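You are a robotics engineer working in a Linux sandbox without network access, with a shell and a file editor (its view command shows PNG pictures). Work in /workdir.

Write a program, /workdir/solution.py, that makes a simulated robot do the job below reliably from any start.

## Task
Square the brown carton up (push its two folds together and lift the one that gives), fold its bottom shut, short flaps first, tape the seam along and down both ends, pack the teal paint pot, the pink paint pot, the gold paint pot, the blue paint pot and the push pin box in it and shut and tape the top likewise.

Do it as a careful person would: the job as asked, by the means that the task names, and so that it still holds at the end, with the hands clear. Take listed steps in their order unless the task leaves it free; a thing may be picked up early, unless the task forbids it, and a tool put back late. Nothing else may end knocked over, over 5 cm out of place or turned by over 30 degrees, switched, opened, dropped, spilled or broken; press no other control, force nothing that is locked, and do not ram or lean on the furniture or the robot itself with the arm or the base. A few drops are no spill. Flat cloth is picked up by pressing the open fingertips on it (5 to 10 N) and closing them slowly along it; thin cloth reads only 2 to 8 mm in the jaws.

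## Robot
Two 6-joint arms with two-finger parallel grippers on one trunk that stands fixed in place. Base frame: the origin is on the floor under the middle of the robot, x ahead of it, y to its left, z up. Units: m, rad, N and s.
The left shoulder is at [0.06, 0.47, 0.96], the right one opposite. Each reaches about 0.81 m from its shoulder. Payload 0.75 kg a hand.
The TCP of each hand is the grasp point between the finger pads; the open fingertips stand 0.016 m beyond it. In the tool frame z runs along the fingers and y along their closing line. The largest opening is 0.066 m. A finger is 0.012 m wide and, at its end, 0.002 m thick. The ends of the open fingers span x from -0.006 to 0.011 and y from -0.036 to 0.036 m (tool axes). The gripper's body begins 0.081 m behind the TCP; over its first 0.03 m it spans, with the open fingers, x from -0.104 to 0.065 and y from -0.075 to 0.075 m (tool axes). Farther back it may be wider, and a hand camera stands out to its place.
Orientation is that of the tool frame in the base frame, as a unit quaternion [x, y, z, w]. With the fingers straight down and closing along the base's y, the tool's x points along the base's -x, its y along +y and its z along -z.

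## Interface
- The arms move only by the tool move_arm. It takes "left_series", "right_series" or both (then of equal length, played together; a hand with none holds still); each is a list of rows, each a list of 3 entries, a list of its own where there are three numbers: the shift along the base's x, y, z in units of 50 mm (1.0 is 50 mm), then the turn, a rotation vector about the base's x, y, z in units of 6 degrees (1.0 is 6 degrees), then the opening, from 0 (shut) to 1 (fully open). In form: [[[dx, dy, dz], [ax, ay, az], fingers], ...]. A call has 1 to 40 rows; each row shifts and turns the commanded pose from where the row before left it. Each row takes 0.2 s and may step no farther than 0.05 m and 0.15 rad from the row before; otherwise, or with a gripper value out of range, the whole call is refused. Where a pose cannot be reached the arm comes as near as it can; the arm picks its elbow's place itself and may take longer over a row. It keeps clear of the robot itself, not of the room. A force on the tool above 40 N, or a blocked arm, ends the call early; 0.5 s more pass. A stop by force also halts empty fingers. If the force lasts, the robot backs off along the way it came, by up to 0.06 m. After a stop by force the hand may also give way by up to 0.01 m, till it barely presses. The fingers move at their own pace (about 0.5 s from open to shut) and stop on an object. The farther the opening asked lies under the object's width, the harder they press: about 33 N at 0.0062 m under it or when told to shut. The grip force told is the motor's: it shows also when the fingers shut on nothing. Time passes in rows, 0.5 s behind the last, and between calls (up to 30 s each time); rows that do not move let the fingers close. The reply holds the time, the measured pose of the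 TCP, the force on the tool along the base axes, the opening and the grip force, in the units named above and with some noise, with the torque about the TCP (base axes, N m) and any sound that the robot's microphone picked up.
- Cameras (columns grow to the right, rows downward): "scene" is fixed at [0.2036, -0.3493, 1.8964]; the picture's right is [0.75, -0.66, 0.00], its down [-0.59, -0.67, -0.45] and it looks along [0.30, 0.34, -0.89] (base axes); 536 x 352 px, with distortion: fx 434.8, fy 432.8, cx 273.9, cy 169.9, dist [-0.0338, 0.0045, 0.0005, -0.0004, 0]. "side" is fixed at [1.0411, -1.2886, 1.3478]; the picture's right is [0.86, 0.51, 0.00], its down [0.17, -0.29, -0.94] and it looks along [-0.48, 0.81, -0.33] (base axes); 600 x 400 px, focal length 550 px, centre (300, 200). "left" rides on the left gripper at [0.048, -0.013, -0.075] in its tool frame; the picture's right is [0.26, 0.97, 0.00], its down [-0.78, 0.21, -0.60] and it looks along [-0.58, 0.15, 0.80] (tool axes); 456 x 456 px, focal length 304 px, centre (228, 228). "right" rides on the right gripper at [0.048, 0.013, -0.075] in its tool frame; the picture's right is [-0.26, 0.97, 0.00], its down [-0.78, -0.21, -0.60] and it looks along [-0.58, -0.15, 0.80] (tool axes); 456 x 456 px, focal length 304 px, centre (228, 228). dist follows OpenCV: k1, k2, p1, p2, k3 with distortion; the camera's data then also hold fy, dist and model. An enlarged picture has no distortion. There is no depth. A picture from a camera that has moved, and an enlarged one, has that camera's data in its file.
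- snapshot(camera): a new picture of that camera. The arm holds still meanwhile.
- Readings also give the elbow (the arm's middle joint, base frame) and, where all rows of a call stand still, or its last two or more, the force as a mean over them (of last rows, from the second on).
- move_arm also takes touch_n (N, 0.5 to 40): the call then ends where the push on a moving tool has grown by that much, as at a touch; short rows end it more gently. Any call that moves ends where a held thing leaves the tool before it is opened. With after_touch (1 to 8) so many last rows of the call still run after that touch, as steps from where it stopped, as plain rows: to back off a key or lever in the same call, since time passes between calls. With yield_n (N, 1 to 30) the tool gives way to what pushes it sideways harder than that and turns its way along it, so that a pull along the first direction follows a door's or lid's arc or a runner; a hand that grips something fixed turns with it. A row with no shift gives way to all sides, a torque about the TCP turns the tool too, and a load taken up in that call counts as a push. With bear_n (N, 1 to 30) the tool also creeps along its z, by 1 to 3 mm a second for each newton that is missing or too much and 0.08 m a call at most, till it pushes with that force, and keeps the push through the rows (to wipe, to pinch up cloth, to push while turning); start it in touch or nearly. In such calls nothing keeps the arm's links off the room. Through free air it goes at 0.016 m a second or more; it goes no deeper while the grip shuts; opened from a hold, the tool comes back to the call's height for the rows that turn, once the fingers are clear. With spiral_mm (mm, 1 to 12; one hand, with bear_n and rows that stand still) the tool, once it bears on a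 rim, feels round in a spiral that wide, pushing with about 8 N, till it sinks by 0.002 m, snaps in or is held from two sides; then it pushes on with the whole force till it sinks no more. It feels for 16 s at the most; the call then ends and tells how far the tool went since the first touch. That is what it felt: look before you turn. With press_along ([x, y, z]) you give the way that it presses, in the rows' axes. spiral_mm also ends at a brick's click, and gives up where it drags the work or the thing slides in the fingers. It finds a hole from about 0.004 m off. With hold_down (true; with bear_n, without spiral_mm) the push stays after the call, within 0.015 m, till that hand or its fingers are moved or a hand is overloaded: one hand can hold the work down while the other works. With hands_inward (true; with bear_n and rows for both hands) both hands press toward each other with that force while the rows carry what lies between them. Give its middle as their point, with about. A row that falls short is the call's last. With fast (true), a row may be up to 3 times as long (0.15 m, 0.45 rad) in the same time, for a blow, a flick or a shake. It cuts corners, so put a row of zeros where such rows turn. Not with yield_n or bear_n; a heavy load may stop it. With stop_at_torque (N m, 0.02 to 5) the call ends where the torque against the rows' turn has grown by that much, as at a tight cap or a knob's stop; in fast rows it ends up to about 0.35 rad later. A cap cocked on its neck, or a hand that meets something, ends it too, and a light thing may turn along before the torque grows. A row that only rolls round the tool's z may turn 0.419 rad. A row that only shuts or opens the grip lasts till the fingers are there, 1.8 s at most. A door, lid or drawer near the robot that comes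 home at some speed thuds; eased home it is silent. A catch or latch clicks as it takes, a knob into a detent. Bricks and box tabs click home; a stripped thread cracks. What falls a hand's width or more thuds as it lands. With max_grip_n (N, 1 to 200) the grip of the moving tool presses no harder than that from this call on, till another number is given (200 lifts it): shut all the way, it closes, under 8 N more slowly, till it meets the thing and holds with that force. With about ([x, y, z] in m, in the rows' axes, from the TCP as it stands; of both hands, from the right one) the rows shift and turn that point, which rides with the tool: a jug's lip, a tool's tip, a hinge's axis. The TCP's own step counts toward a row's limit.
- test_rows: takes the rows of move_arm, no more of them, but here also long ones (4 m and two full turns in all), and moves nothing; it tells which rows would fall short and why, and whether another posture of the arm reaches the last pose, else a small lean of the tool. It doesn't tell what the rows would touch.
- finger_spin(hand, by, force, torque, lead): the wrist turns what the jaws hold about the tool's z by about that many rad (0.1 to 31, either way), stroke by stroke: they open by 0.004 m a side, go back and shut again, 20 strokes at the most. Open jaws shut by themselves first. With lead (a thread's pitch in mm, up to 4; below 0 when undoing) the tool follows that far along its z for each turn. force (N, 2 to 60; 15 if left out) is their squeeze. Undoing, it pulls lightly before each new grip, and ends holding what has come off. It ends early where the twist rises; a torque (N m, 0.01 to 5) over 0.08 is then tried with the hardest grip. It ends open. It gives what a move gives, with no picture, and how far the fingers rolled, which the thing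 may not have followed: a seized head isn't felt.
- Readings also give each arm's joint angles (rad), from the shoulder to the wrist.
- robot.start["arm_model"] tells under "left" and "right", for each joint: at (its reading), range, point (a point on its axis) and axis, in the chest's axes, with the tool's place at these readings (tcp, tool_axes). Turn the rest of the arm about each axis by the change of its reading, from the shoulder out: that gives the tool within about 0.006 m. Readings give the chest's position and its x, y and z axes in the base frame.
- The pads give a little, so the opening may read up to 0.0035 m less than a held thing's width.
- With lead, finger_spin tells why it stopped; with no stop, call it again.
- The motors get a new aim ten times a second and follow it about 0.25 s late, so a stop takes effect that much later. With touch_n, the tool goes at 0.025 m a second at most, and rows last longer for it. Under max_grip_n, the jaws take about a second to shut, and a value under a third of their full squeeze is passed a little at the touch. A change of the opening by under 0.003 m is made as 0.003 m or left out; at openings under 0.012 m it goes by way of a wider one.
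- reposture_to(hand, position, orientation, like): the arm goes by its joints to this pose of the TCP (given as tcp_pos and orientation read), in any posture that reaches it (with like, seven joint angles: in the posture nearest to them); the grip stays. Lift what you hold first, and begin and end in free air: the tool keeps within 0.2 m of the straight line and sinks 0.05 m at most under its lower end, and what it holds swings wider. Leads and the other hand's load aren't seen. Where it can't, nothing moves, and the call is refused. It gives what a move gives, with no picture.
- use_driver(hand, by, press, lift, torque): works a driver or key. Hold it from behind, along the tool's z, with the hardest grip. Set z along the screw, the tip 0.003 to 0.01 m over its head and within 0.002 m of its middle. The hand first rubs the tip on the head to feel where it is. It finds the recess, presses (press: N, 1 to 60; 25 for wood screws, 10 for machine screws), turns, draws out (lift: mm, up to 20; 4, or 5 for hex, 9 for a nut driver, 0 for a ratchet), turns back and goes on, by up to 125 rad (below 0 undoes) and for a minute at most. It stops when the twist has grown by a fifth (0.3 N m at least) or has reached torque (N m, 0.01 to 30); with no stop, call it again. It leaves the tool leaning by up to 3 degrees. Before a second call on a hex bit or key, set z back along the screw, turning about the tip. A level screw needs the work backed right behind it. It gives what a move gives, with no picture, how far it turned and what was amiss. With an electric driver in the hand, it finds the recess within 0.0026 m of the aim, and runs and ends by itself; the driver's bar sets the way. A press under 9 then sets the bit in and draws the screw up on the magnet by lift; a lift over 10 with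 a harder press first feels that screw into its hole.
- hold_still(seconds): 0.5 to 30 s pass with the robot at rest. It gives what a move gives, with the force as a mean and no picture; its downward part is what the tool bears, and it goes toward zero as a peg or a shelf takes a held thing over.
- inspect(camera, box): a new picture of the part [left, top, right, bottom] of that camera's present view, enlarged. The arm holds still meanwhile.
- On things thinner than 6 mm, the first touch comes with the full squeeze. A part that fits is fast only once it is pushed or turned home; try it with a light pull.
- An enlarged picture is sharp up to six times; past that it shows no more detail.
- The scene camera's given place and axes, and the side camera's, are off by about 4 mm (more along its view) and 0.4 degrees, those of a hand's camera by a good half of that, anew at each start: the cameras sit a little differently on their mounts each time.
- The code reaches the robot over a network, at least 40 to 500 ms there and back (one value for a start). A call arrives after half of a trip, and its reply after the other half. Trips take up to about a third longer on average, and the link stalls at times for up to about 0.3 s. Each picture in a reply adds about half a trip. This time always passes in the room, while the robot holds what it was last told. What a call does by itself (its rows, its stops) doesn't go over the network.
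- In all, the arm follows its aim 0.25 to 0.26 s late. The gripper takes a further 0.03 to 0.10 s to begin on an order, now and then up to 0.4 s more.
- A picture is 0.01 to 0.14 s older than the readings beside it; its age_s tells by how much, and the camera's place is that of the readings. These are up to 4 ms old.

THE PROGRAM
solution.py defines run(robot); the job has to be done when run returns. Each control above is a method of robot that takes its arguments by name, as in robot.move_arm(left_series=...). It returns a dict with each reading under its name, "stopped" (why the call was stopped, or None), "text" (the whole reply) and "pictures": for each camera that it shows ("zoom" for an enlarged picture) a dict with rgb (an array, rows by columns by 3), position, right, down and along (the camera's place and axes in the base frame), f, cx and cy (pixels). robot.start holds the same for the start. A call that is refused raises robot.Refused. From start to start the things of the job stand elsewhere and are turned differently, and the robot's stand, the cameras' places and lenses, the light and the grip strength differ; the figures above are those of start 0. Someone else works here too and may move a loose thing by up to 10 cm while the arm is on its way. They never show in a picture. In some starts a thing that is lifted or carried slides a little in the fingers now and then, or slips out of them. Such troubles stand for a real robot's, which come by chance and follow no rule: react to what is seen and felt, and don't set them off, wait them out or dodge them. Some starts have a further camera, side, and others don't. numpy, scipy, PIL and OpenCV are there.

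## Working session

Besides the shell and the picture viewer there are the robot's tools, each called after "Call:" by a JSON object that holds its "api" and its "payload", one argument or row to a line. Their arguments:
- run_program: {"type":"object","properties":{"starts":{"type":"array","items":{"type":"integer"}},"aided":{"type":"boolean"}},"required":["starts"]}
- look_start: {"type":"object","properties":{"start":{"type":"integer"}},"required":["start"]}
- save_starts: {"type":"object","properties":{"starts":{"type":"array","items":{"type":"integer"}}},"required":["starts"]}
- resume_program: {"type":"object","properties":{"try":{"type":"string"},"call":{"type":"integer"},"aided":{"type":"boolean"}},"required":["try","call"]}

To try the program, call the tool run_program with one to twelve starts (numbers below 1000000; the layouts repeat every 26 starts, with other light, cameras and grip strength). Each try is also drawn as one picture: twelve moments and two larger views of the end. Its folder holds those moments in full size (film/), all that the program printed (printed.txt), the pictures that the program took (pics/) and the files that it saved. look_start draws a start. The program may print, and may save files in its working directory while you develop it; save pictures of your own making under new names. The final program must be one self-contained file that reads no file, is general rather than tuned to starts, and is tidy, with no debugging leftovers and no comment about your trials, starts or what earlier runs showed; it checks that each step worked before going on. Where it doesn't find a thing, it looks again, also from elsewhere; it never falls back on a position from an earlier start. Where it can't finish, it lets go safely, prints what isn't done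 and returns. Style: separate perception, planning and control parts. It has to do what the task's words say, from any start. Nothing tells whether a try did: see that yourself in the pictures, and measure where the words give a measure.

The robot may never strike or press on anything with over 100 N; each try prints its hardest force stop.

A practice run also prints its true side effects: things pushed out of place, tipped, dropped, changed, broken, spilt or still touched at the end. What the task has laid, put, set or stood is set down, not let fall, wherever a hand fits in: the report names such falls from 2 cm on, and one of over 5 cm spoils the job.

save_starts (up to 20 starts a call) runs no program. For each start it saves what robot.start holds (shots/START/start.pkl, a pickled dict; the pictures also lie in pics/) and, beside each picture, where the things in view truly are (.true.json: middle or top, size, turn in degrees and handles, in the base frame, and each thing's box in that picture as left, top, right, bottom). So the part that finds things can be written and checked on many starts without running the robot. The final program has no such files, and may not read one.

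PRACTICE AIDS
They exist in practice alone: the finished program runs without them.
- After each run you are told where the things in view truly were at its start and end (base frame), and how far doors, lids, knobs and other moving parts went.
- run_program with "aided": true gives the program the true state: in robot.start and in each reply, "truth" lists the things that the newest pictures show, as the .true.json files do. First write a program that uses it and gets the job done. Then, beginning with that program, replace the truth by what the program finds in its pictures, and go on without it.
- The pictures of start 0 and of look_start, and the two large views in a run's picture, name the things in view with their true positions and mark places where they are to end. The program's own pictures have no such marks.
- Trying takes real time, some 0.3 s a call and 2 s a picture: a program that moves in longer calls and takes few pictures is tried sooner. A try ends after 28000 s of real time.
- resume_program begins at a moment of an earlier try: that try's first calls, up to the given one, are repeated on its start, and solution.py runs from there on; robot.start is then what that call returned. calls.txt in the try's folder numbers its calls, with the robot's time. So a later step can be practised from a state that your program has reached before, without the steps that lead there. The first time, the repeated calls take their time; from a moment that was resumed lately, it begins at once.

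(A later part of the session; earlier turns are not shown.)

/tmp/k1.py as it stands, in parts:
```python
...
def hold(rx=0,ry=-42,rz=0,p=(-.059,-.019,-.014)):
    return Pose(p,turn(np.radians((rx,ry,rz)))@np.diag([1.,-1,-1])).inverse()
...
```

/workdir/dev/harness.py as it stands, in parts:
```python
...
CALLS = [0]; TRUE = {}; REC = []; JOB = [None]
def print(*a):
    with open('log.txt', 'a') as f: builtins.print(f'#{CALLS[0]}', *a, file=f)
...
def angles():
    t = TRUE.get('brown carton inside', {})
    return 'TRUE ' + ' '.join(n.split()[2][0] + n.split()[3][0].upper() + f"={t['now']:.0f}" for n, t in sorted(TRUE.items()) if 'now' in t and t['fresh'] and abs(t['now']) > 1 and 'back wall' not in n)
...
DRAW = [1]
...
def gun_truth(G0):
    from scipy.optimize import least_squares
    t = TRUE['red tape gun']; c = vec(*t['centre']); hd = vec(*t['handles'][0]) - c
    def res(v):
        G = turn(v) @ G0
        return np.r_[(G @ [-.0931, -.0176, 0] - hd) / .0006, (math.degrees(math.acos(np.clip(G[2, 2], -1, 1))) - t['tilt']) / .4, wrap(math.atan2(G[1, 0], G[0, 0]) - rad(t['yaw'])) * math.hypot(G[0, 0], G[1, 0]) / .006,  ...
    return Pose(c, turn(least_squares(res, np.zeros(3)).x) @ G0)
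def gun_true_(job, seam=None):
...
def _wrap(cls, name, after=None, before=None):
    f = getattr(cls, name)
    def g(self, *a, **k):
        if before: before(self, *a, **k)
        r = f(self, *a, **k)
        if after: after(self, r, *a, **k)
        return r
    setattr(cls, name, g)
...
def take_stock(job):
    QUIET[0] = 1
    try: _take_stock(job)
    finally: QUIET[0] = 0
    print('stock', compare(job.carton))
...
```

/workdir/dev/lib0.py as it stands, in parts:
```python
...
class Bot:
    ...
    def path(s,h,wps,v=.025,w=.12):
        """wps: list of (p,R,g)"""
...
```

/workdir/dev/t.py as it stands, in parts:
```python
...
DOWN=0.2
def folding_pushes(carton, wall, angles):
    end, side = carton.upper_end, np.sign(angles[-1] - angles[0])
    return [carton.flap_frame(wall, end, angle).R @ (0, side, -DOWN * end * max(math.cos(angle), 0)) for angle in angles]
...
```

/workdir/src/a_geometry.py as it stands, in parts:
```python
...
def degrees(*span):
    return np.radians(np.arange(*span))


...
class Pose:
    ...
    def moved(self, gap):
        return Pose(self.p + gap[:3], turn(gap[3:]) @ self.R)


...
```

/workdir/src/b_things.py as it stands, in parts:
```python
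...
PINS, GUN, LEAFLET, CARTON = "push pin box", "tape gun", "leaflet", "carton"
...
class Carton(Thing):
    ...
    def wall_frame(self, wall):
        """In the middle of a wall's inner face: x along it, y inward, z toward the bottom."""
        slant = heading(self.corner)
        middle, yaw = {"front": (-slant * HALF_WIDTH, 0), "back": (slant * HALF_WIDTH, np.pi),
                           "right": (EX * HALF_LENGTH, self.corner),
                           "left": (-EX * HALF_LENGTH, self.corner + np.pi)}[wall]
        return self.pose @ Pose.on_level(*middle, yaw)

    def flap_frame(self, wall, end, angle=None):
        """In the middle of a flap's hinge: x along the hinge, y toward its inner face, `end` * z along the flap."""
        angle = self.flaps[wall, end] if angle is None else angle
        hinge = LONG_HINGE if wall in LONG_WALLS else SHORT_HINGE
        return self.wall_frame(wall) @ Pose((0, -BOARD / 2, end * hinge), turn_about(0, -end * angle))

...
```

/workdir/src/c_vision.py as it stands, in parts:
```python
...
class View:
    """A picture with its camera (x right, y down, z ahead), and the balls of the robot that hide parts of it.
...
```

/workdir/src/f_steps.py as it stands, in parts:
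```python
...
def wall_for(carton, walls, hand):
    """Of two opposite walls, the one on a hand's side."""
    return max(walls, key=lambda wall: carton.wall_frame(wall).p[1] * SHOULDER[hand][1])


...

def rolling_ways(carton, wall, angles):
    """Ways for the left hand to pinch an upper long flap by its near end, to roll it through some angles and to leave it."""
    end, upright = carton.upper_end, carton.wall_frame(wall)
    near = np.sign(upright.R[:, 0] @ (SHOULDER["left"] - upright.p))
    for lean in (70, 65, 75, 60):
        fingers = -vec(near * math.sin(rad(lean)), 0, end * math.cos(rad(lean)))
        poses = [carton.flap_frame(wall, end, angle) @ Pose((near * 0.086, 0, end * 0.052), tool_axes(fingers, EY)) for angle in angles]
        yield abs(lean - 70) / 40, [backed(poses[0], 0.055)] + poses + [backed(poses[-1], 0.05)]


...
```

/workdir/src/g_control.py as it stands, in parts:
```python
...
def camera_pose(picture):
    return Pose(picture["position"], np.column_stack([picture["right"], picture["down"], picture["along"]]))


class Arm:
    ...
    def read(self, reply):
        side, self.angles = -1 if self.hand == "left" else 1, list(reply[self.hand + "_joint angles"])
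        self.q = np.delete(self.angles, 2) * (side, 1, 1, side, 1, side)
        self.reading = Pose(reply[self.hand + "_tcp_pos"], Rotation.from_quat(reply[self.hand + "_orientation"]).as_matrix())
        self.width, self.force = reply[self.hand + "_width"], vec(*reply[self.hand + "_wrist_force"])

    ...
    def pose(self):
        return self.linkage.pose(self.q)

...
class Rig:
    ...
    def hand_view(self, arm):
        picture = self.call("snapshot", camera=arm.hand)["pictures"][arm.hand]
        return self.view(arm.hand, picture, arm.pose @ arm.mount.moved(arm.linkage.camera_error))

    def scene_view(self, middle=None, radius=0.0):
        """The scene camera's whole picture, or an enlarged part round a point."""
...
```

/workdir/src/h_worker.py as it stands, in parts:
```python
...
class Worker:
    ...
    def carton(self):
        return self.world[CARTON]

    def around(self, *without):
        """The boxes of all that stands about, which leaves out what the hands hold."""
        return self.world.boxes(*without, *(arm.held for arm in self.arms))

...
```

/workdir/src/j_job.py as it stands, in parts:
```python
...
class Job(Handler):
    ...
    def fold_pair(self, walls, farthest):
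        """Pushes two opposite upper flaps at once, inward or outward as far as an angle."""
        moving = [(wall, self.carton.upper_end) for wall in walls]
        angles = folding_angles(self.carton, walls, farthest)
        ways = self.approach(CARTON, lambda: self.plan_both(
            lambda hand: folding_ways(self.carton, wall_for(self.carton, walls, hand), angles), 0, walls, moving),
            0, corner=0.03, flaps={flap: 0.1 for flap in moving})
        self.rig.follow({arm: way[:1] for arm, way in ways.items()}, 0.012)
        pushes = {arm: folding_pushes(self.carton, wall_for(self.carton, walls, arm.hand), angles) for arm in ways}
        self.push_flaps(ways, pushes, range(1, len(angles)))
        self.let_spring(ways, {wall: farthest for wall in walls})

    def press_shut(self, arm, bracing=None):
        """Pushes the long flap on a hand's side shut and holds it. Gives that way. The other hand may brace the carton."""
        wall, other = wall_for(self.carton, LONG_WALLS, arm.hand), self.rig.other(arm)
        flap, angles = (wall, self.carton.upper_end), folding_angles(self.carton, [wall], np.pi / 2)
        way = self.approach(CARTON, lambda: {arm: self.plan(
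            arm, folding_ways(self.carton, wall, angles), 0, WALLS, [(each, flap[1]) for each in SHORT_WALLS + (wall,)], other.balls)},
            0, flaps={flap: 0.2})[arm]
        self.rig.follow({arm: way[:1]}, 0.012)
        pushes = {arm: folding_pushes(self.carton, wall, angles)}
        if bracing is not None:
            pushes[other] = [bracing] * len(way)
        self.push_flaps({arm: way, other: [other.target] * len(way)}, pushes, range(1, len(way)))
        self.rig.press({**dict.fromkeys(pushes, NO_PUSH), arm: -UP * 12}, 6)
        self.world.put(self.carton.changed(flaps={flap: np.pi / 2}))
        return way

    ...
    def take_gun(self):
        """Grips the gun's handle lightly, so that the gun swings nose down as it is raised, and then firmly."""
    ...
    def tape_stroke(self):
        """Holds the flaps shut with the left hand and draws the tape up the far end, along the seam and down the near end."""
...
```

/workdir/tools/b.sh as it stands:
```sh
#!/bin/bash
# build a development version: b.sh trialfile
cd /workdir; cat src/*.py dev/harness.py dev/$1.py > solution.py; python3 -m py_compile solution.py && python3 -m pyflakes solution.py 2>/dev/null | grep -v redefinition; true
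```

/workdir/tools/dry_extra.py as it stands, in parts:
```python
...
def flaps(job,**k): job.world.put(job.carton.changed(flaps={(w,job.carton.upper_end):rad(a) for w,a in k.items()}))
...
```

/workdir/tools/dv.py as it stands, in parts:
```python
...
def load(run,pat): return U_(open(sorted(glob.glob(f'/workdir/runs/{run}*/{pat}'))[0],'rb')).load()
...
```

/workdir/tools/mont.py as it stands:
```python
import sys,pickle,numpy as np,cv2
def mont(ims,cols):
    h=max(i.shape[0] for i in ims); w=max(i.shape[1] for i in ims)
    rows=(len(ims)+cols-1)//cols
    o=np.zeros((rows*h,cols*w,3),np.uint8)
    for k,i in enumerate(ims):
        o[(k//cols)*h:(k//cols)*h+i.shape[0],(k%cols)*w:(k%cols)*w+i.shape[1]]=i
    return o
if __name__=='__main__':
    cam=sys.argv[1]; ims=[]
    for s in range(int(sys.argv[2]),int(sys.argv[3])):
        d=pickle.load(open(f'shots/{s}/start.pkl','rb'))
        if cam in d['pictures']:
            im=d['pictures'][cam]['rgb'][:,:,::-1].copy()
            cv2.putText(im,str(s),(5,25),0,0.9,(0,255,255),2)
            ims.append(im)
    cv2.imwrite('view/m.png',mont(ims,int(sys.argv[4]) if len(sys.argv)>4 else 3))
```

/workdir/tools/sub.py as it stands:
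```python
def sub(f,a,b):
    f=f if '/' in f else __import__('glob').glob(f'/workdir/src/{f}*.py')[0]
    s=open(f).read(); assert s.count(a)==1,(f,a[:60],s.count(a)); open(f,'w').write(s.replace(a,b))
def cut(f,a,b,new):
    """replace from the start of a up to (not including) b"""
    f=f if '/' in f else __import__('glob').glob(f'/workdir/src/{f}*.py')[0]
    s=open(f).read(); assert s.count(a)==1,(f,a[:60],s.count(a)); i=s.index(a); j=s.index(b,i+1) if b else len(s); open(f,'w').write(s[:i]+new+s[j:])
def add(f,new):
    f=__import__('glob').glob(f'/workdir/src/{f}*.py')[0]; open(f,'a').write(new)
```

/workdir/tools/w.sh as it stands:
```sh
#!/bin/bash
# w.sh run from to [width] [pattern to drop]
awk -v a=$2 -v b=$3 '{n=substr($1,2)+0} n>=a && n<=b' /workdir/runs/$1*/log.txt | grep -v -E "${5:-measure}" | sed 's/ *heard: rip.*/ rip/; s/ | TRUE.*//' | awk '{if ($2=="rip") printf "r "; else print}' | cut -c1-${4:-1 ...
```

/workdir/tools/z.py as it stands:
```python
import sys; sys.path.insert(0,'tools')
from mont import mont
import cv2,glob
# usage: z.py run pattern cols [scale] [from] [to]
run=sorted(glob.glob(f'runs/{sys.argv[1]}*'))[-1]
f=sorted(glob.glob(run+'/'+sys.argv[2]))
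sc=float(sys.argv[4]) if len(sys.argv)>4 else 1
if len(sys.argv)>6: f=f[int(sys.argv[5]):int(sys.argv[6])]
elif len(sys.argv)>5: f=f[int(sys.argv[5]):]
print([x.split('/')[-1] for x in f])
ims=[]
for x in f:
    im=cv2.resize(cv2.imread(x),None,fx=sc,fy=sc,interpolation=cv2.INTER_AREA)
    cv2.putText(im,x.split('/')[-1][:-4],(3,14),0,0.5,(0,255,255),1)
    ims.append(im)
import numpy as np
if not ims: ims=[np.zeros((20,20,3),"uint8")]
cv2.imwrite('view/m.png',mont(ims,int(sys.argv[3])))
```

View /workdir/view/m.png

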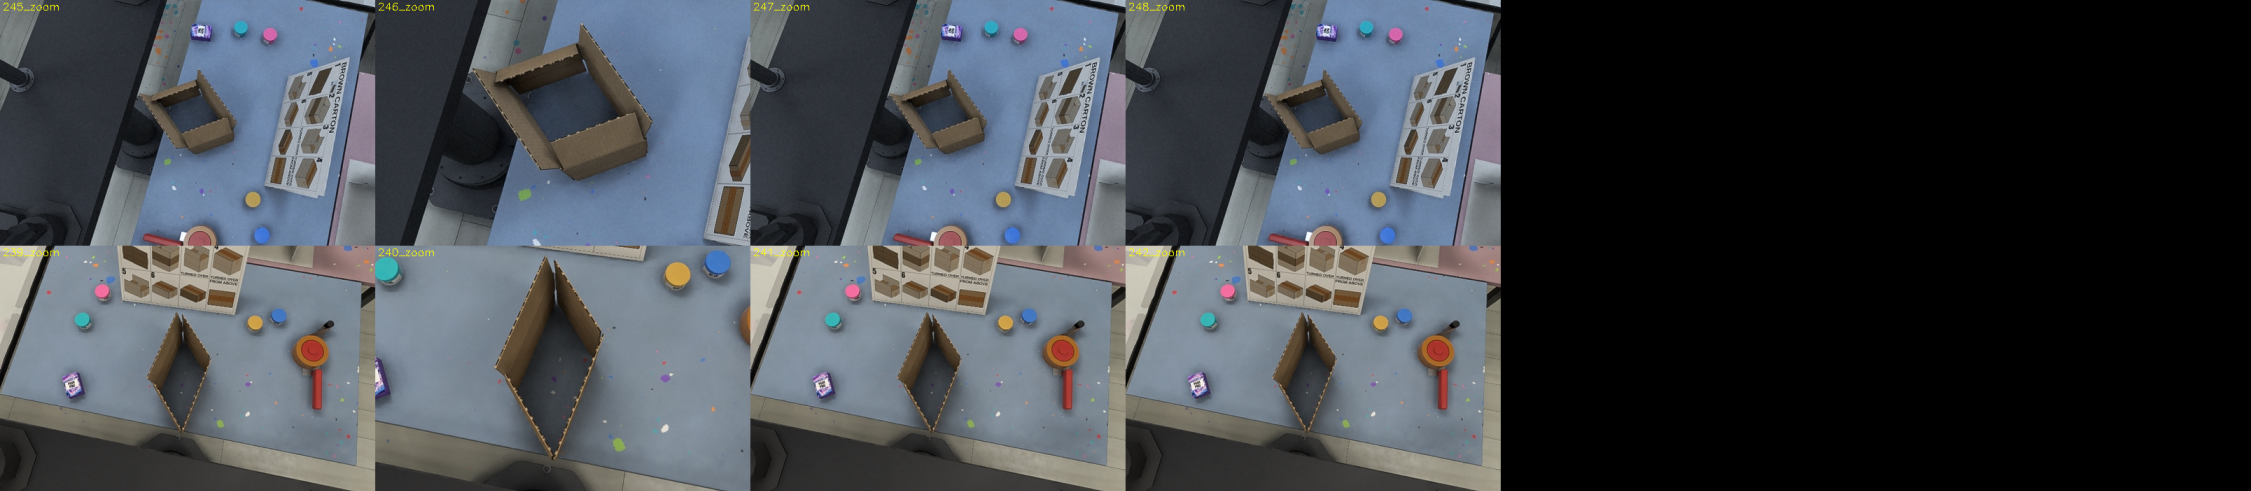

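```bash
cd /workdir && cat > tools/stock.py <<'E'
exec(open('/workdir/tools/dv.py').read())
from PIL import Image
def pic(path):
    j=json.load(open(path[:-4]+'.json')); j['rgb']=np.array(Image.open(path).convert('RGB')); return j
for run,pat,pics in (('131_start6','lag_*.pkl',(245,246,247,248)),('131_start31','lag_*.pkl',(239,240,241,242))):
    job,T=load(run,pat)
    P=[pic(glob.glob(f'/workdir/runs/{run}/pics/{n}_zoom.png')[0]) for n in pics]
    if run=='131_start6': print({k:v for k,v in P[0].items() if k!='rgb'})
    def sv(middle=None,radius=0,P=P,job=job):
        p=P[0] if radius>.25 else P[1]
        return View(p,camera_pose(p).moved(job.rig.scene_error),gain=job.rig.gains['scene'])
    job.rig.scene_view=sv; job.park=lambda *a:None
    _m=measure
    def measure(*a,**k):
        t,f=_m(*a,**k)
        if V: print('  ',f'{f.share:.2f} {f.matched}/{f.seen}',t.pose.p,f'yaw {math.degrees(t.pose.yaw):.0f} corner {math.degrees(t.corner):.0f}',{w[0]:round(math.degrees(a)) for (w,e),a in t.flaps.items() if e==t.upper_end})
        return t,f
    V=len(sys.argv)>1; t0=time.time()
    try: job.take_stock(); print('OK')
    except Trouble as e: print(e)
    measure=_m; t=job.carton
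    print(run,round(time.time()-t0,1),t.wall_frame('front').p,f'yaw {math.degrees(t.pose.yaw):.0f} corner {math.degrees(t.corner):.0f}',{w[0]:round(math.degrees(a)) for (w,e),a in t.flaps.items() if e==t.upper_end})
E
OMP_NUM_THREADS=1 python3 tools/stock.py v 2>&1 | awk 'NR<12 || /start|carton|OK/ || (NR>54 && NR<68)' | cut -c1-200
```

```text
{'position': [0.6335, -0.2021, 1.9348], 'right': [0.973, 0.2307, 0.0], 'down': [0.2261, -0.9539, -0.1975], 'along': [-0.0456, 0.1922, -0.9803], 'f': 471.2, 'cx': 345.1, 'cy': 181.4, 'age_s': 0.039}
   0.02 18/189 [ 0.408 -0.021  0.864] yaw -58 corner 90 {'f': 2, 'r': 0, 'b': 3, 'l': 0}
   0.06 20/193 [ 0.406 -0.023  0.864] yaw -59 corner 36 {'f': 2, 'r': 0, 'b': 3, 'l': 0}
   0.10 26/194 [ 0.41  -0.017  0.864] yaw -58 corner 58 {'f': 2, 'r': 0, 'b': 3, 'l': 0}
   0.02 15/189 [ 0.407 -0.02   0.864] yaw -58 corner 88 {'f': 2, 'r': 0, 'b': 3, 'l': 0}
   0.26 44/201 [0.427 0.015 0.864] yaw 25 corner 90 {'f': 2, 'r': 0, 'b': 3, 'l': 0}
   0.04 11/183 [ 0.59  -0.091  0.864] yaw -26 corner 34 {'f': 2, 'r': 0, 'b': 3, 'l': 0}
   0.14 39/190 [ 0.423 -0.001  0.864] yaw -21 corner 60 {'f': 2, 'r': 0, 'b': 3, 'l': 0}
   0.26 44/200 [0.427 0.015 0.864] yaw 26 corner 90 {'f': 2, 'r': 0, 'b': 3, 'l': 0}
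   0.04 21/327 [ 0.408 -0.02   0.864] yaw -58 corner 90 {'f': 0, 'r': 0, 'b': 3, 'l': 0}
   0.05 21/322 [ 0.408 -0.019  0.864] yaw -58 corner 90 {'f': -16, 'r': 0, 'b': 3, 'l': 0}
the carton is not as it should be
131_start6 4.5 [ 0.345 -0.06   0.864] yaw -58 corner 90 {'f': 90, 'r': 88, 'b': 91, 'l': 88}
   0.03 14/368 [ 0.402 -0.026  0.864] yaw -56 corner 87 {'f': 27, 'r': -2, 'b': -9, 'l': 2}
   0.03 15/355 [ 0.402 -0.026  0.864] yaw -56 corner 87 {'f': 48, 'r': -2, 'b': -9, 'l': 2}
   0.02 14/355 [ 0.402 -0.026  0.864] yaw -56 corner 87 {'f': 68, 'r': -2, 'b': -9, 'l': 2}
   0.02 13/338 [ 0.402 -0.026  0.864] yaw -56 corner 87 {'f': 90, 'r': -2, 'b': -9, 'l': 2}
   0.02 11/336 [ 0.402 -0.026  0.864] yaw -56 corner 87 {'f': 90, 'r': -2, 'b': -9, 'l': 2}
   0.02 10/329 [ 0.402 -0.026  0.864] yaw -56 corner 87 {'f': 90, 'r': -2, 'b': -20, 'l': 2}
   0.02 11/337 [ 0.402 -0.026  0.864] yaw -56 corner 87 {'f': 90, 'r': -2, 'b': 0, 'l': 2}
   0.03 15/336 [ 0.402 -0.026  0.864] yaw -56 corner 87 {'f': 90, 'r': -2, 'b': 24, 'l': 2}
   0.03 10/268 [ 0.402 -0.026  0.864] yaw -56 corner 87 {'f': 90, 'r': -2, 'b': 46, 'l': 2}
   0.03 12/264 [ 0.402 -0.026  0.864] yaw -56 corner 87 {'f': 90, 'r': -2, 'b': 68, 'l': 2}
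   0.03 13/231 [ 0.402 -0.026  0.864] yaw -56 corner 87 {'f': 90, 'r': -2, 'b': 90, 'l': 2}
   0.02 11/231 [ 0.402 -0.026  0.864] yaw -56 corner 87 {'f': 90, 'r': -2, 'b': 90, 'l': 2}
   0.04 14/277 [ 0.402 -0.026  0.864] yaw -56 corner 87 {'f': -21, 'r': -2, 'b': 90, 'l': 2}
the carton is not as it should be
131_start31 4.7 [ 0.338 -0.065  0.864] yaw -56 corner 87 {'f': 90, 'r': 88, 'b': 90, 'l': 88}
```

```bash
cd /workdir && PYTHONPATH=tools python3 - <<'E'
from sub import *
cut('f','def folding_pushes','def rolling_ways','''def folding_pushes(carton, wall, angles, down):
    """The ways to push on a flap at each angle: across it, and so much toward its hinge, which keeps the carton down."""
    end, side = carton.upper_end, np.sign(angles[-1] - angles[0])
    return [carton.flap_frame(wall, end, angle).R @ (0, side, -down * end * max(math.cos(angle), 0)) for angle in angles]


''')
sub('j','wall_for(self.carton, walls, arm.hand), angles) for arm in ways}','wall_for(self.carton, walls, arm.hand), angles, 0.2) for arm in ways}')
sub('j','pushes = {arm: folding_pushes(self.carton, wall, angles)}','pushes = {arm: folding_pushes(self.carton, wall, angles, 0.6)}')
sub('j','"""Pushes two opposite upper flaps at once, inward or outward as far as an angle."""','''"""Pushes two opposite upper flaps at once, inward or outward as far as an angle.

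        The fingertips push nearly straight across them: if they slid on them, the carton would shear flat.
        """''')
E
tools/w.sh 131_start33 296 372 175 'measure|redness' | head -90
```

```text
#311 gun taken 19.2 | hold -62.1 -16.3 -27.6 rot 14.8 -39.3 -5.7 EST -55.0 -18.0 -19.0 rot 0.0 -42.0 0.0
#311 > tape_stroke 
#316 gun seen None | hold -55.7 -16.3 -15.8 rot 9.3 -40.6 -3.2 EST -57.3 -17.8 -19.4 rot 0.8 -40.5 0.4
#325 > set_roller   
#326      tape 127 0 -67 19 | T 132 -1 -66 psi -0 C 426 -49 -28 sw 0.8/-0.2 grip 13/15
#327      tape 127 -0 -68 19 | T 133 -6 -66 psi -1 C 426 -49 -28 sw 0.3/-0.4 grip 12/15
#328      tape 107 1 -60 19 | T 125 -2 -61 psi -3 C 426 -49 -28 sw 0.3/-0.5 grip 15/17
r #329      tape 119 -2 -43 19 | T 124 -5 -44 psi -4 C 426 -49 -28 sw 0.3/-0.3 grip 11/13
#330      tape 120 -1 -29 19 | T 124 -5 -30 psi -4 C 426 -49 -28 sw 0.3/-0.2 grip 11/14
r #331      tape 121 0 -14 20 | T 125 -4 -16 psi -4 C 426 -49 -28 sw 0.6/0.3 grip 12/14
#332      tape 119 0 -3 20 | T 123 -7 -4 psi -4 C 426 -49 -28 sw 0.6/0.3 grip 10/13
#332 > set_roller   
r #333      tape 130 -2 1 19 | T 137 -1 2 psi -1 C 426 -49 -28 sw 2.3/0.0 grip 10/12
#334      tape 83 0 17 19 | T 89 4 17 psi -2 C 426 -49 -28 sw 2.0/-0.5 grip 14/16
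#335      tape 87 3 12 19 | T 89 3 11 psi -2 C 426 -49 -28 sw 2.0/0.5 grip 14/16
r #336      tape 66 -2 11 19 | T 69 -2 12 psi -1 C 426 -49 -28 sw 1.0/-0.5 grip 12/14
r #337      tape 49 -1 12 19 | T 51 -2 12 psi -2 C 426 -49 -28 sw 1.2/-0.1 grip 12/14
#342 gun seen None | hold -55.6 -17.3 -17.8 rot 7.7 -39.5 -4.9 EST -57.5 -17.8 -19.8 rot 1.9 -38.5 -2.4
#348 > set_roller   
#349      tape 43 -0 16 19 | T 46 2 16 psi -3 C 426 -49 -28 sw 1.0/-0.3 grip 14/15
#350      tape 43 0 17 19 | T 46 2 17 psi -3 C 426 -49 -28 sw 1.1/-0.2 grip 14/15
#351      tape 47 2 11 19 | T 47 1 11 psi -3 C 426 -49 -28 sw 0.1/0.0 grip 16/16
r #352      tape 26 -1 12 19 | T 28 -7 12 psi -3 C 426 -49 -28 sw -0.5/-0.2 grip 13/14
r #353      tape 8 -1 12 19 | T 10 -6 12 psi -4 C 426 -49 -28 sw -0.4/-0.1 grip 13/14
r #354      tape -8 -1 12 19 | T -7 -6 11 psi -4 C 426 -49 -28 sw -0.5/-0.3 grip 13/14
r #355      tape -25 -0 13 19 | T -24 -5 12 psi -4 C 426 -49 -28 sw -0.4/-0.0 grip 13/14
r #356      tape -42 -0 12 19 | T -41 -6 12 psi -5 C 426 -49 -28 sw -0.4/-0.1 grip 13/14
r #357      tape -58 0 11 19 | T -57 -3 11 psi -6 C 426 -49 -28 sw -0.5/-0.1 grip 14/14
r #358      tape -75 1 13 19 | T -74 -5 12 psi -6 C 426 -49 -28 sw -0.2/0.1 grip 14/14
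r #359      tape -90 0 11 19 | T -90 -4 12 psi -7 C 426 -49 -28 sw -0.3/-0.1 grip 13/14
#360      tape -96 0 20 19 | T -96 -4 20 psi -7 C 426 -49 -28 sw -0.3/-0.1 grip 14/14
#361      tape -110 -0 21 19 | T -95 -5 41 psi -72 C 426 -49 -28 sw 0.3/0.1 grip 13/13
#362 gun seen None | hold -57.8 -18.5 -20.2 rot 5.6 -38.7 -2.6 EST -58.4 -18.7 -18.6 rot 3.4 -38.7 4.1
#362 > set_roller   
#363      tape -109 0 23 19 | T -96 -5 41 psi -71 C 426 -49 -28 sw -0.1/0.1 grip 14/14
#364      tape -130 -1 -17 19 | T -118 -6 -1 psi -71 C 426 -49 -28 sw -0.1/0.0 grip 13/13
#365      tape -126 2 -13 19 | T -114 -6 4 psi -72 C 426 -49 -28 sw -0.3/1.0 grip 14/13
#366      tape -118 2 -13 19 | T -112 -4 4 psi -73 C 426 -49 -28 sw -0.5/0.3 grip 15/15
#367      tape -122 3 -18 19 | T -112 -5 4 psi -75 C 426 -49 -28 sw -0.3/1.0 grip 14/14
#368      tape -122 2 -20 19 | T -112 -5 5 psi -76 C 426 -49 -28 sw -0.0/0.9 grip 14/13
#369      tape -121 1 -22 19 | T -112 -4 4 psi -76 C 426 -49 -28 sw 0.2/0.6 grip 14/13
#369 trouble with taping the seam: the gun sticks
#369 > back_off 
```

```bash
cd /workdir && grep -E "measure.*gun|gun seen" runs/131_start33/log.txt | cut -c1-75 | awk '{ if ($2=="measure") printf "%s/%s ", $4, $6; else print $1}' | head -40; grep -n "inspect" runs/131_start33/calls.txt | awk '$1+0>355' | head -3; ls runs/131_start33/pics | grep zoom.png | awk -F_ '$1>330 && $1<420' | tr '\n' ' '
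```

```text
0.59/106 0.57/106 0.58/106 0.59/106 0.58/106 0.60/106 0.58/106 0.84/105 0.55/149 #316
0.62/147 #342
0.49/127 0.51/137 0.52/118 0.04/140 0.23/119 #362
0.79/64 #376
0.88/96 0.60/104 0.57/104 0.83/105 0.53/141 0.52/141 0.28/138 0.09/145 0.09/136 #475
0.51/152 0.52/154 0.48/150 0.09/160 0.09/121 #502
0.51/134 0.51/138 0.50/119 0.03/139 0.36/118 #522
0.73/139 #527
0.76/64 #539
0.73/92 0.60/105 0.56/105 0.58/105 0.58/105 0.59/105 0.59/105 0.84/105 0.51/146 0.50/145 0.25/136 0.09/143 0.04/129 #955
0.62/138 #981
0.48/134 0.47/138 0.51/120 0.02/141 0.31/117 #1001
0.80/68 #1015
0.86/94 0.61/105 0.57/105 0.85/103 0.61/151 #1088
0.64/136 #1112
0.53/136 0.50/136 0.53/119 0.03/142 0.18/118 #1132
0.80/66 #1146
0.88/93 0.58/105 0.58/105 0.83/103 0.58/150 #1220
0.66/134 #1245
0.54/131 0.55/135 0.52/120 0.02/141 0.31/119 #1264
0.83/65 #1278
0.87/91 362:362 647.1 s inspect
376:376 672.2 s inspect
386:386 697.3 s inspect
334_zoom.png 357_zoom.png 361_zoom.png 367_zoom.png 384_zoom.png 391_zoom.png 405_zoom.png 
```

```bash
cd /workdir && for d in runs/131_start* runs/128_start*; do echo "$d: $(grep -E 'measure.*gun|gun seen' $d/log.txt | cut -c1-75 | awk '{ if ($2=="measure") {if ($1!=l) b=0; l=$1; if ($4>b) b=$4} else printf "%s ", b}')"; done
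```

```text
runs/131_start11: 0.57 0.59 0.65 0.47 0.60 0.50 0.78 0.67 0.31 0.59 0.56 0.58 0.68 0.29 0.56 
runs/131_start12: 
runs/131_start20: 0.46 0.67 0.62 0.62 0.53 0.55 0.81 0.76 0.58 0.53 
runs/131_start27: 0.31 0.66 0.59 0.65 0.63 0.51 0.64 0.47 0.70 0.78 
runs/131_start28: 0.48 0.70 0.93 0.93 0.63 0.50 0.80 0.85 0.87 0.69 
runs/131_start30: 0.48 0.58 0.62 0.75 0.83 0.55 0.81 0.62 0.67 0.64 
runs/131_start31: 
runs/131_start33: 0.55 0.62 0.52 0.79 0.53 0.52 0.51 0.73 0.76 0.51 0.62 0.51 0.80 0.61 0.64 0.53 0.80 0.58 0.66 0.55 0.83 
runs/131_start6: 
runs/131_start9: 0.43 0.63 0.53 0.76 0.82 0.48 0.64 0.55 0.79 0.82 
runs/128_start1: 0.60 0.75 0.63 0.76 
runs/128_start2: 0.51 0.79 0.72 0.80 0.72 
runs/128_start3: 0.61 0.75 0.72 0.74 0.68 0.51 0.42 0.62 0.51 0.51 0.60 0.51 0.68 
runs/128_start4: 0.59 0.71 0.66 0.16 0.61 
runs/128_start5: 0.68 0.61 0.63 0.74 0.81 
runs/128_start8: 0.68 0.64 0.75 0.82 0.60 0.47 0.72 0.76 0.32 0.67 
```

```bash
cd /workdir && ls runs/131_start33/pics | grep png | awk -F_ '$1>355 && $1<420' | tr '\n' ' '; grep -E "^#362" runs/131_start33/log.txt | cut -c1-150;  python3 tools/z.py 131_start33 'pics/3[689][147]_zoom.png' 4 1.5
```

```text
356_left.png 357_zoom.png 360_left.png 361_zoom.png 366_left.png 367_zoom.png 383_left.png 384_zoom.png 390_left.png 391_zoom.png 405_zoom.png #362    measure share 0.49 of 127 EST tape gun 236.9 52.1 1038.8 yaw -28.5 TRUE ([0.237, 0.052, 1.046], -28.0, 85, True)
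#362    measure share 0.51 of 137 EST tape gun 237.3 51.6 1041.1 yaw -31.2 TRUE ([0.237, 0.052, 1.046], -28.0, 85, True)
#362    measure share 0.52 of 118 EST tape gun 239.3 57.2 1038.4 yaw -23.0 TRUE ([0.237, 0.052, 1.046], -28.0, 85, True)
#362    measure share 0.04 of 140 EST tape gun 222.5 42.6 1040.0 yaw -45.4 TRUE ([0.237, 0.052, 1.046], -28.0, 85, True)
#362    measure share 0.23 of 119 EST tape gun 240.0 60.6 1037.4 yaw -15.4 TRUE ([0.237, 0.052, 1.046], -28.0, 85, True)
#362 gun seen None | hold -57.8 -18.5 -20.2 rot 5.6 -38.7 -2.6 EST -58.4 -18.7 -18.6 rot 3.4 -38.7 4.1
#362 > set_roller    | TRUE bB=90 fB=90 lB=90 lW=89 rB=90 rW=89
['361_zoom.png', '367_zoom.png', '384_zoom.png', '391_zoom.png']
```

View /workdir/view/m.png

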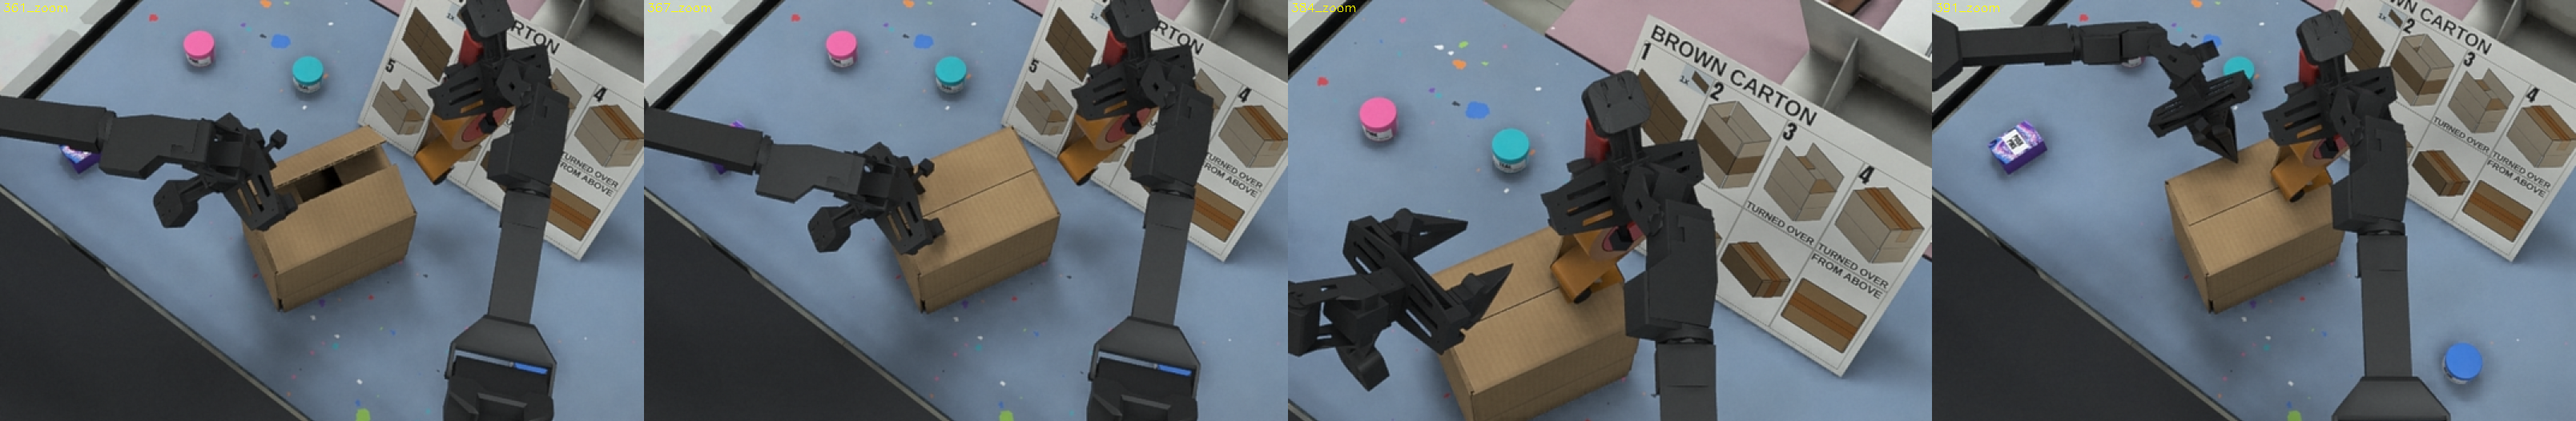

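```bash
cd /workdir && python3 tools/z.py 131_start33 'pics/405_zoom.png' 1 2; for d in runs/131_start* runs/128_start*; do echo "$d"; grep -E -B1 -A8 "psi -[67].*" $d/log.txt | awk '/tape .*psi -[5-8][0-9]/ && !s {s=1; a=$3" "$4" "$5" T "$9" "$10" "$11" psi "$13} /gun seen/ && s==1 {s=2; h=$0; sub(/.*hold/,"",h)} /tape / && s==2 {s=3; print "   ",a," ->",$3,$4,$5,"T",$9,$10,$11, "|", h} /^--/ {s=0}' | cut -c1-170; done
```

```text
['405_zoom.png']
runs/131_start11
    -109 2 21 T -104 4 29 psi -68  -> -108 2 22 T -104 5 25 |  -61.8 -17.3 -23.0 rot 5.8 -38.6 1.9 EST -60.5 -20.4 -22.4 rot 5.5 -38.1 3.4
    -107 1 23 T 105 -3 27 psi -67  -> -107 2 22 T 104 -5 26 |  -59.8 -17.4 -23.4 rot 5.8 -38.5 2.4 EST -56.9 -20.2 -22.9 rot 5.7 -37.9 3.1
    -104 3 21 T 101 5 27 psi -68  -> -106 4 17 T 103 -4 21 |  -59.1 -17.6 -22.2 rot 4.8 -35.8 2.4 EST -57.3 -20.3 -21.1 rot 5.4 -35.6 3.8
runs/131_start12
runs/131_start20
    -110 -0 18 T -95 -9 34 psi -71  -> -110 -0 14 T -95 -12 31 |  -55.8 -16.2 -20.4 rot 6.0 -37.4 -2.9 EST -54.8 -18.2 -17.7 rot 3.4 -38.4 4.7
    -109 0 16 T 99 5 31 psi -71  -> -110 -0 12 T 99 10 29 |  -54.9 -16.9 -19.7 rot 6.2 -37.1 -2.6 EST -54.2 -18.4 -17.9 rot 3.0 -38.1 4.4
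runs/131_start27
    -111 -1 19 T -95 -7 37 psi -70  -> -110 -1 16 T -98 -5 34 |  -62.6 -21.1 -23.3 rot 6.1 -37.3 -2.7 EST -62.8 -19.3 -19.0 rot 2.8 -37.8 3.2
    -109 -4 20 T 100 3 42 psi -73  -> -108 -2 17 T 100 6 37 |  -58.6 -19.0 -22.4 rot 6.9 -37.7 -3.4 EST -58.4 -21.0 -19.0 rot 4.6 -38.5 4.2
runs/131_start28
    -107 0 23 T -92 -6 42 psi -73  -> -108 2 24 T -97 1 37 |  -58.8 -18.7 -22.5 rot 6.0 -38.5 -2.9 EST -58.2 -20.2 -22.7 rot 6.6 -38.0 3.0
    -110 3 22 T 96 1 37 psi -71  -> -108 4 23 T 99 -4 37 |  -57.4 -19.1 -21.6 rot 6.2 -39.0 -2.3 EST -57.5 -18.4 -21.8 rot 5.4 -38.5 2.6
runs/131_start30
    -112 -1 18 T -108 -15 24 psi -66  -> -112 -1 18 T -108 -5 18 |  -63.2 -17.6 -22.6 rot 5.3 -35.0 1.1 EST -59.3 -18.8 -20.9 rot 3.7 -35.8 2.2
    -114 -3 17 T 110 10 22 psi -68  -> -115 -1 17 T 114 6 19 |  -64.1 -17.9 -23.1 rot 5.2 -37.5 1.5 EST -59.2 -21.0 -22.0 rot 4.3 -38.4 3.1
runs/131_start31
runs/131_start33
    -110 -0 21 T -95 -5 41 psi -72  -> -109 0 23 T -96 -5 41 |  -57.8 -18.5 -20.2 rot 5.6 -38.7 -2.6 EST -58.4 -18.7 -18.6 rot 3.4 -38.7 4.1
    -112 -2 22 T -97 -8 41 psi -71  -> -109 -1 22 T -99 -8 36 |  -57.2 -18.5 -19.7 rot 6.1 -38.1 -2.6 EST -58.3 -18.4 -19.5 rot 2.8 -38.3 3.7
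    -112 -4 24 T 101 8 44 psi -72  -> -112 -3 26 T 105 11 44 |  -58.5 -17.8 -20.5 rot 6.2 -38.9 -3.3 EST -58.6 -18.6 -18.5 rot 2.6 -38.5 4.0
    -112 -5 25 T 99 9 42 psi -73  -> -111 -5 25 T 101 9 42 |  -58.9 -18.0 -20.3 rot 6.5 -39.0 -3.1 EST -57.8 -21.9 -19.5 rot 4.7 -38.8 4.7
    -113 -5 25 T 99 6 45 psi -73  -> -112 -4 27 T 102 8 44 |  -58.3 -18.6 -19.8 rot 5.8 -39.6 -3.3 EST -57.4 -21.3 -19.8 rot 5.1 -39.2 4.2
runs/131_start6
runs/131_start9
    -111 1 22 T -97 -4 40 psi -72  -> -110 2 24 T -98 -4 37 |  -62.4 -16.6 -23.5 rot 5.8 -38.3 -4.2 EST -58.8 -20.7 -23.9 rot 3.3 -40.0 3.2
    -110 0 20 T 102 7 38 psi -72  -> -112 1 23 T 105 6 35 |  -59.5 -18.1 -23.1 rot 5.5 -37.5 -2.7 EST -55.8 -20.8 -22.6 rot 3.6 -38.7 3.3
runs/128_start1
runs/128_start2
    -110 1 20 T -99 -8 32 psi -70  -> -111 1 22 T -105 3 26 |  -59.3 -16.1 -22.8 rot 5.1 -36.2 -0.7 EST -57.8 -18.9 -24.9 rot 5.6 -35.7 2.1
runs/128_start3
    -112 2 21 T -103 -5 32 psi -69  -> -110 2 18 T -103 -0 24 |  -51.5 -15.8 -23.5 rot 5.2 -37.1 -0.6 EST -55.6 -18.6 -22.4 rot 5.4 -36.6 2.4
runs/128_start4
    -111 0 23 T -94 -3 37 psi -70  -> -108 -2 25 T -100 -6 39 |  -62.6 -19.6 -20.4 rot 7.4 -39.9 -2.8 EST -61.5 -19.5 -20.0 rot 5.4 -40.0 2.5
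runs/128_start5
    -111 -0 19 T -104 -5 24 psi -68  -> -112 -1 19 T -106 -5 22 |  -58.2 -14.2 -21.4 rot 5.7 -37.1 1.8 EST -57.1 -18.0 -22.0 rot 4.1 -38.2 4.1
runs/128_start8
    -112 3 19 T -102 -12 27 psi -66  -> -110 0 16 T -107 1 19 |  -59.7 -24.0 -25.1 rot 4.9 -33.5 1.9 EST -60.2 -18.5 -21.9 rot 5.6 -33.1 1.0
    -106 -0 22 T 99 9 31 psi -68  -> -106 1 22 T 109 -2 23 |  -63.8 -22.9 -25.1 rot 5.7 -35.4 1.5 EST -62.9 -19.2 -22.3 rot 6.1 -34.7 1.5
```

View /workdir/view/m.png

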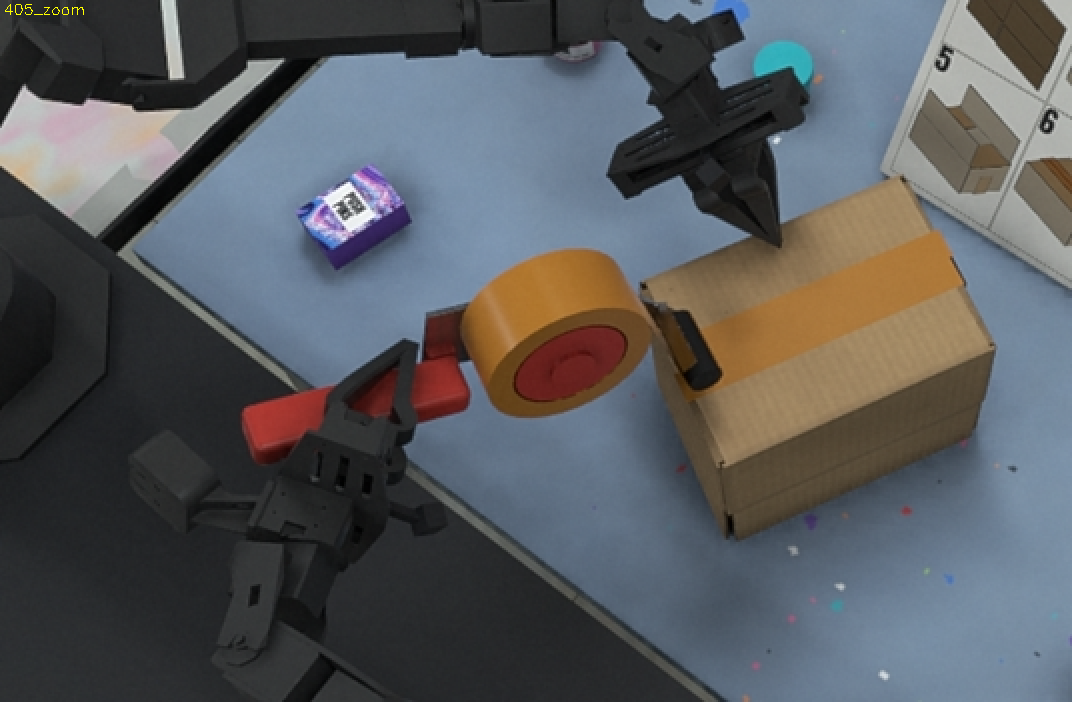

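```bash
cd /workdir && ls runs/131_start33/cp* runs/131_start30/cp_bot* runs/131_start11/cp_bot*; cat > dev/t.py <<'E'
RESUME=[('131_start33','bottom'),('131_start30','bottom')]
def snap(job, *a):
    if job.right.held != GUN: return
    v = job.rig.hand_view(job.right); s = job.rig.scene_view(job.right.pose(job.right.hold((0.03, 0, 0))), 0.22)
    est = job.right.pose @ job.right.hold
    with open(f'g_{CALLS[0]:04d}.pkl', 'wb') as f: P(f).dump((v, s, [x for x in a if isinstance(x, View)], job.right.pose, job.right.hold, gun_truth(est.R), job.around(), job.right.width))
    print('snap', gun_true_(job))
_wrap(Job, 'look_at_gun', before=snap)
_wrap(Job, 'roll_tape', after=lambda s, r, *a: snap(s))
_wrap(Job, 'set_roller', after=lambda s, r, *a: snap(s))
def trial(job):
    DRAW[0]=0; QUIET[0]=1
    job.take_gun()
    try: job.tape_stroke()
    except Trouble as e: print(e); snap(job)
E
tools/b.sh t
```

```text
runs/131_start11/cp_bottom_282.pkl
runs/131_start30/cp_bottom_257.pkl
runs/131_start33/cp_bottom_291.pkl
runs/131_start33/cp_btaped_557.pkl
runs/131_start33/cp_over_587.pkl
runs/131_start33/cp_packed_795.pkl
runs/131_start33/cp_square_166.pkl
runs/131_start33/cp_surveyed_32.pkl
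runs/131_start33/cp_top_927.pkl
```

Call:
{"api": "resume_program", "payload": {
  "try": "131_start33",
  "call": 291,
  "aided": true
}}

```text
start 33: the program ran to its end; ended at 649 s after 100 calls; force stops 0; side effects: kit carton back bottom is still touched; kit gun is still touched; kit gun does not stay where it was left; picture: runs/134_start33/film.png
truly, at the start (base frame, m): brown carton middle [0.363, 0.058, 0.742], turned -65.0 degrees; teal paint pot middle [0.653, 0.152, 0.76], turned -71.0 degrees; brown carton inside top [0.325, 0.04, 0.818], turned -65.0 degrees; pink paint pot middle [0.523, 0.237, 0.76], turned -78.0 degrees; gold paint pot middle [0.421, -0.302, 0.76], turned -77.0 degrees; blue paint pot middle [0.449, -0.403, 0.76], turned -111.0 degrees; push pin box middle [0.353, 0.25, 0.757], turned -105.0 degrees; brown carton back bottom flap middle [0.349, -0.114, 0.751], turned to 0.0 degrees (shut 90.0, open 0.0); brown carton back wall middle [0.427, -0.078, 0.751], turned to 178.0 degrees (shut 90.0, open 0.0); brown carton right bottom flap middle [0.365, -0.14, 0.744], turned to -0.0 degrees (shut 90.0, open 0.0); brown carton right wall middle [0.44, -0.105, 0.744], turned to 2.0 degrees (shut 90.0, open 0.0); brown carton back top flap middle [0.505, -0.041, 0.751], turned to 0.0 degrees (shut 90.0, open 0.0); brown carton right top flap middle [0.514, -0.07, 0.744], turned to -0.0 degrees (shut 90.0, open 0.0); brown carton left wall middle [0.35, 0.085, 0.748], turned to 2.0 degrees (shut 90.0, open 0.0); brown carton left bottom flap middle [0.275, 0.05, 0.748], turned to 0.0 degrees (shut 90.0, open 0.0); brown carton left top flap middle [0.425, 0.12, 0.748], turned to 0.0 degrees (shut 90.0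, open 0.0)
truly, at the end (base frame, m): brown carton middle [0.39, -0.117, 0.864], turned -28.0 degrees; teal paint pot middle [0.653, 0.152, 0.76], turned -71.0 degrees; brown carton inside top [0.427, -0.05, 0.906], turned -28.0 degrees; pink paint pot middle [0.584, 0.334, 0.76], turned -78.0 degrees; gold paint pot middle [0.36, -0.369, 0.76], turned -77.0 degrees; blue paint pot middle [0.449, -0.403, 0.76], turned -111.0 degrees; push pin box middle [0.33, 0.359, 0.757], turned -105.0 degrees; brown carton back bottom flap middle [0.448, -0.017, 0.912], turned to 90.3 degrees (shut 90.0, open 0.0); brown carton back wall middle [0.466, 0.016, 0.864], turned to 91.4 degrees (shut 90.0, open 0.0); red tape gun middle [0.215, 0.061, 1.001], turned -28.0 degrees; brown carton left bottom flap middle [0.367, -0.019, 0.908], turned to 90.0 degrees (shut 90.0, open 0.0); brown carton right bottom flap middle [0.489, -0.082, 0.908], turned to 90.0 degrees (shut 90.0, open 0.0); brown carton front bottom flap middle [0.408, -0.084, 0.912], turned to 90.2 degrees (shut 90.0, open 0.0); brown carton left wall middle [0.334, 0.0, 0.864], turned to 88.6 degrees (shut 90.0, open 0.0); brown carton right wall middle [0.522, -0.101, 0.864], turned to 88.6 degrees (shut 90.0, open 0.0); brown carton back top flap middle [0.466, 0.016, 0.778], turned to 0.8 degrees (shut 90.0, open 0.0)
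truly, parts that move: brown carton back bottom flap turns from 90 (shut) to 0 (open) degrees: 0 at the start, -13.2 to 90.3 on the way, 90.3 at the end; brown carton back wall turns from 90 (shut) to 0 (open) degrees: 178 at the start, 45 to 178 on the way, 91.4 at the end; brown carton right bottom flap turns from 90 (shut) to 0 (open) degrees: -0 at the start, -0.8 to 137 on the way, 90 at the end; brown carton right wall turns from 90 (shut) to 0 (open) degrees: 2 at the start, 2 to 135 on the way, 88.6 at the end; brown carton back top flap turns from 90 (shut) to 0 (open) degrees: 0 at the start, -1.3 to 2 on the way, 0.8 at the end; brown carton right top flap turns from 90 (shut) to 0 (open) degrees: -0 at the start, -0 to 1.3 on the way, 0.1 at the end; brown carton left wall turns from 90 (shut) to 0 (open) degrees: 2 at the start, 2 to 135 on the way, 88.6 at the end; brown carton left bottom flap turns from 90 (shut) to 0 (open) degrees: 0 at the start, -0.1 to 137.7 on the way, 90 at the end
```

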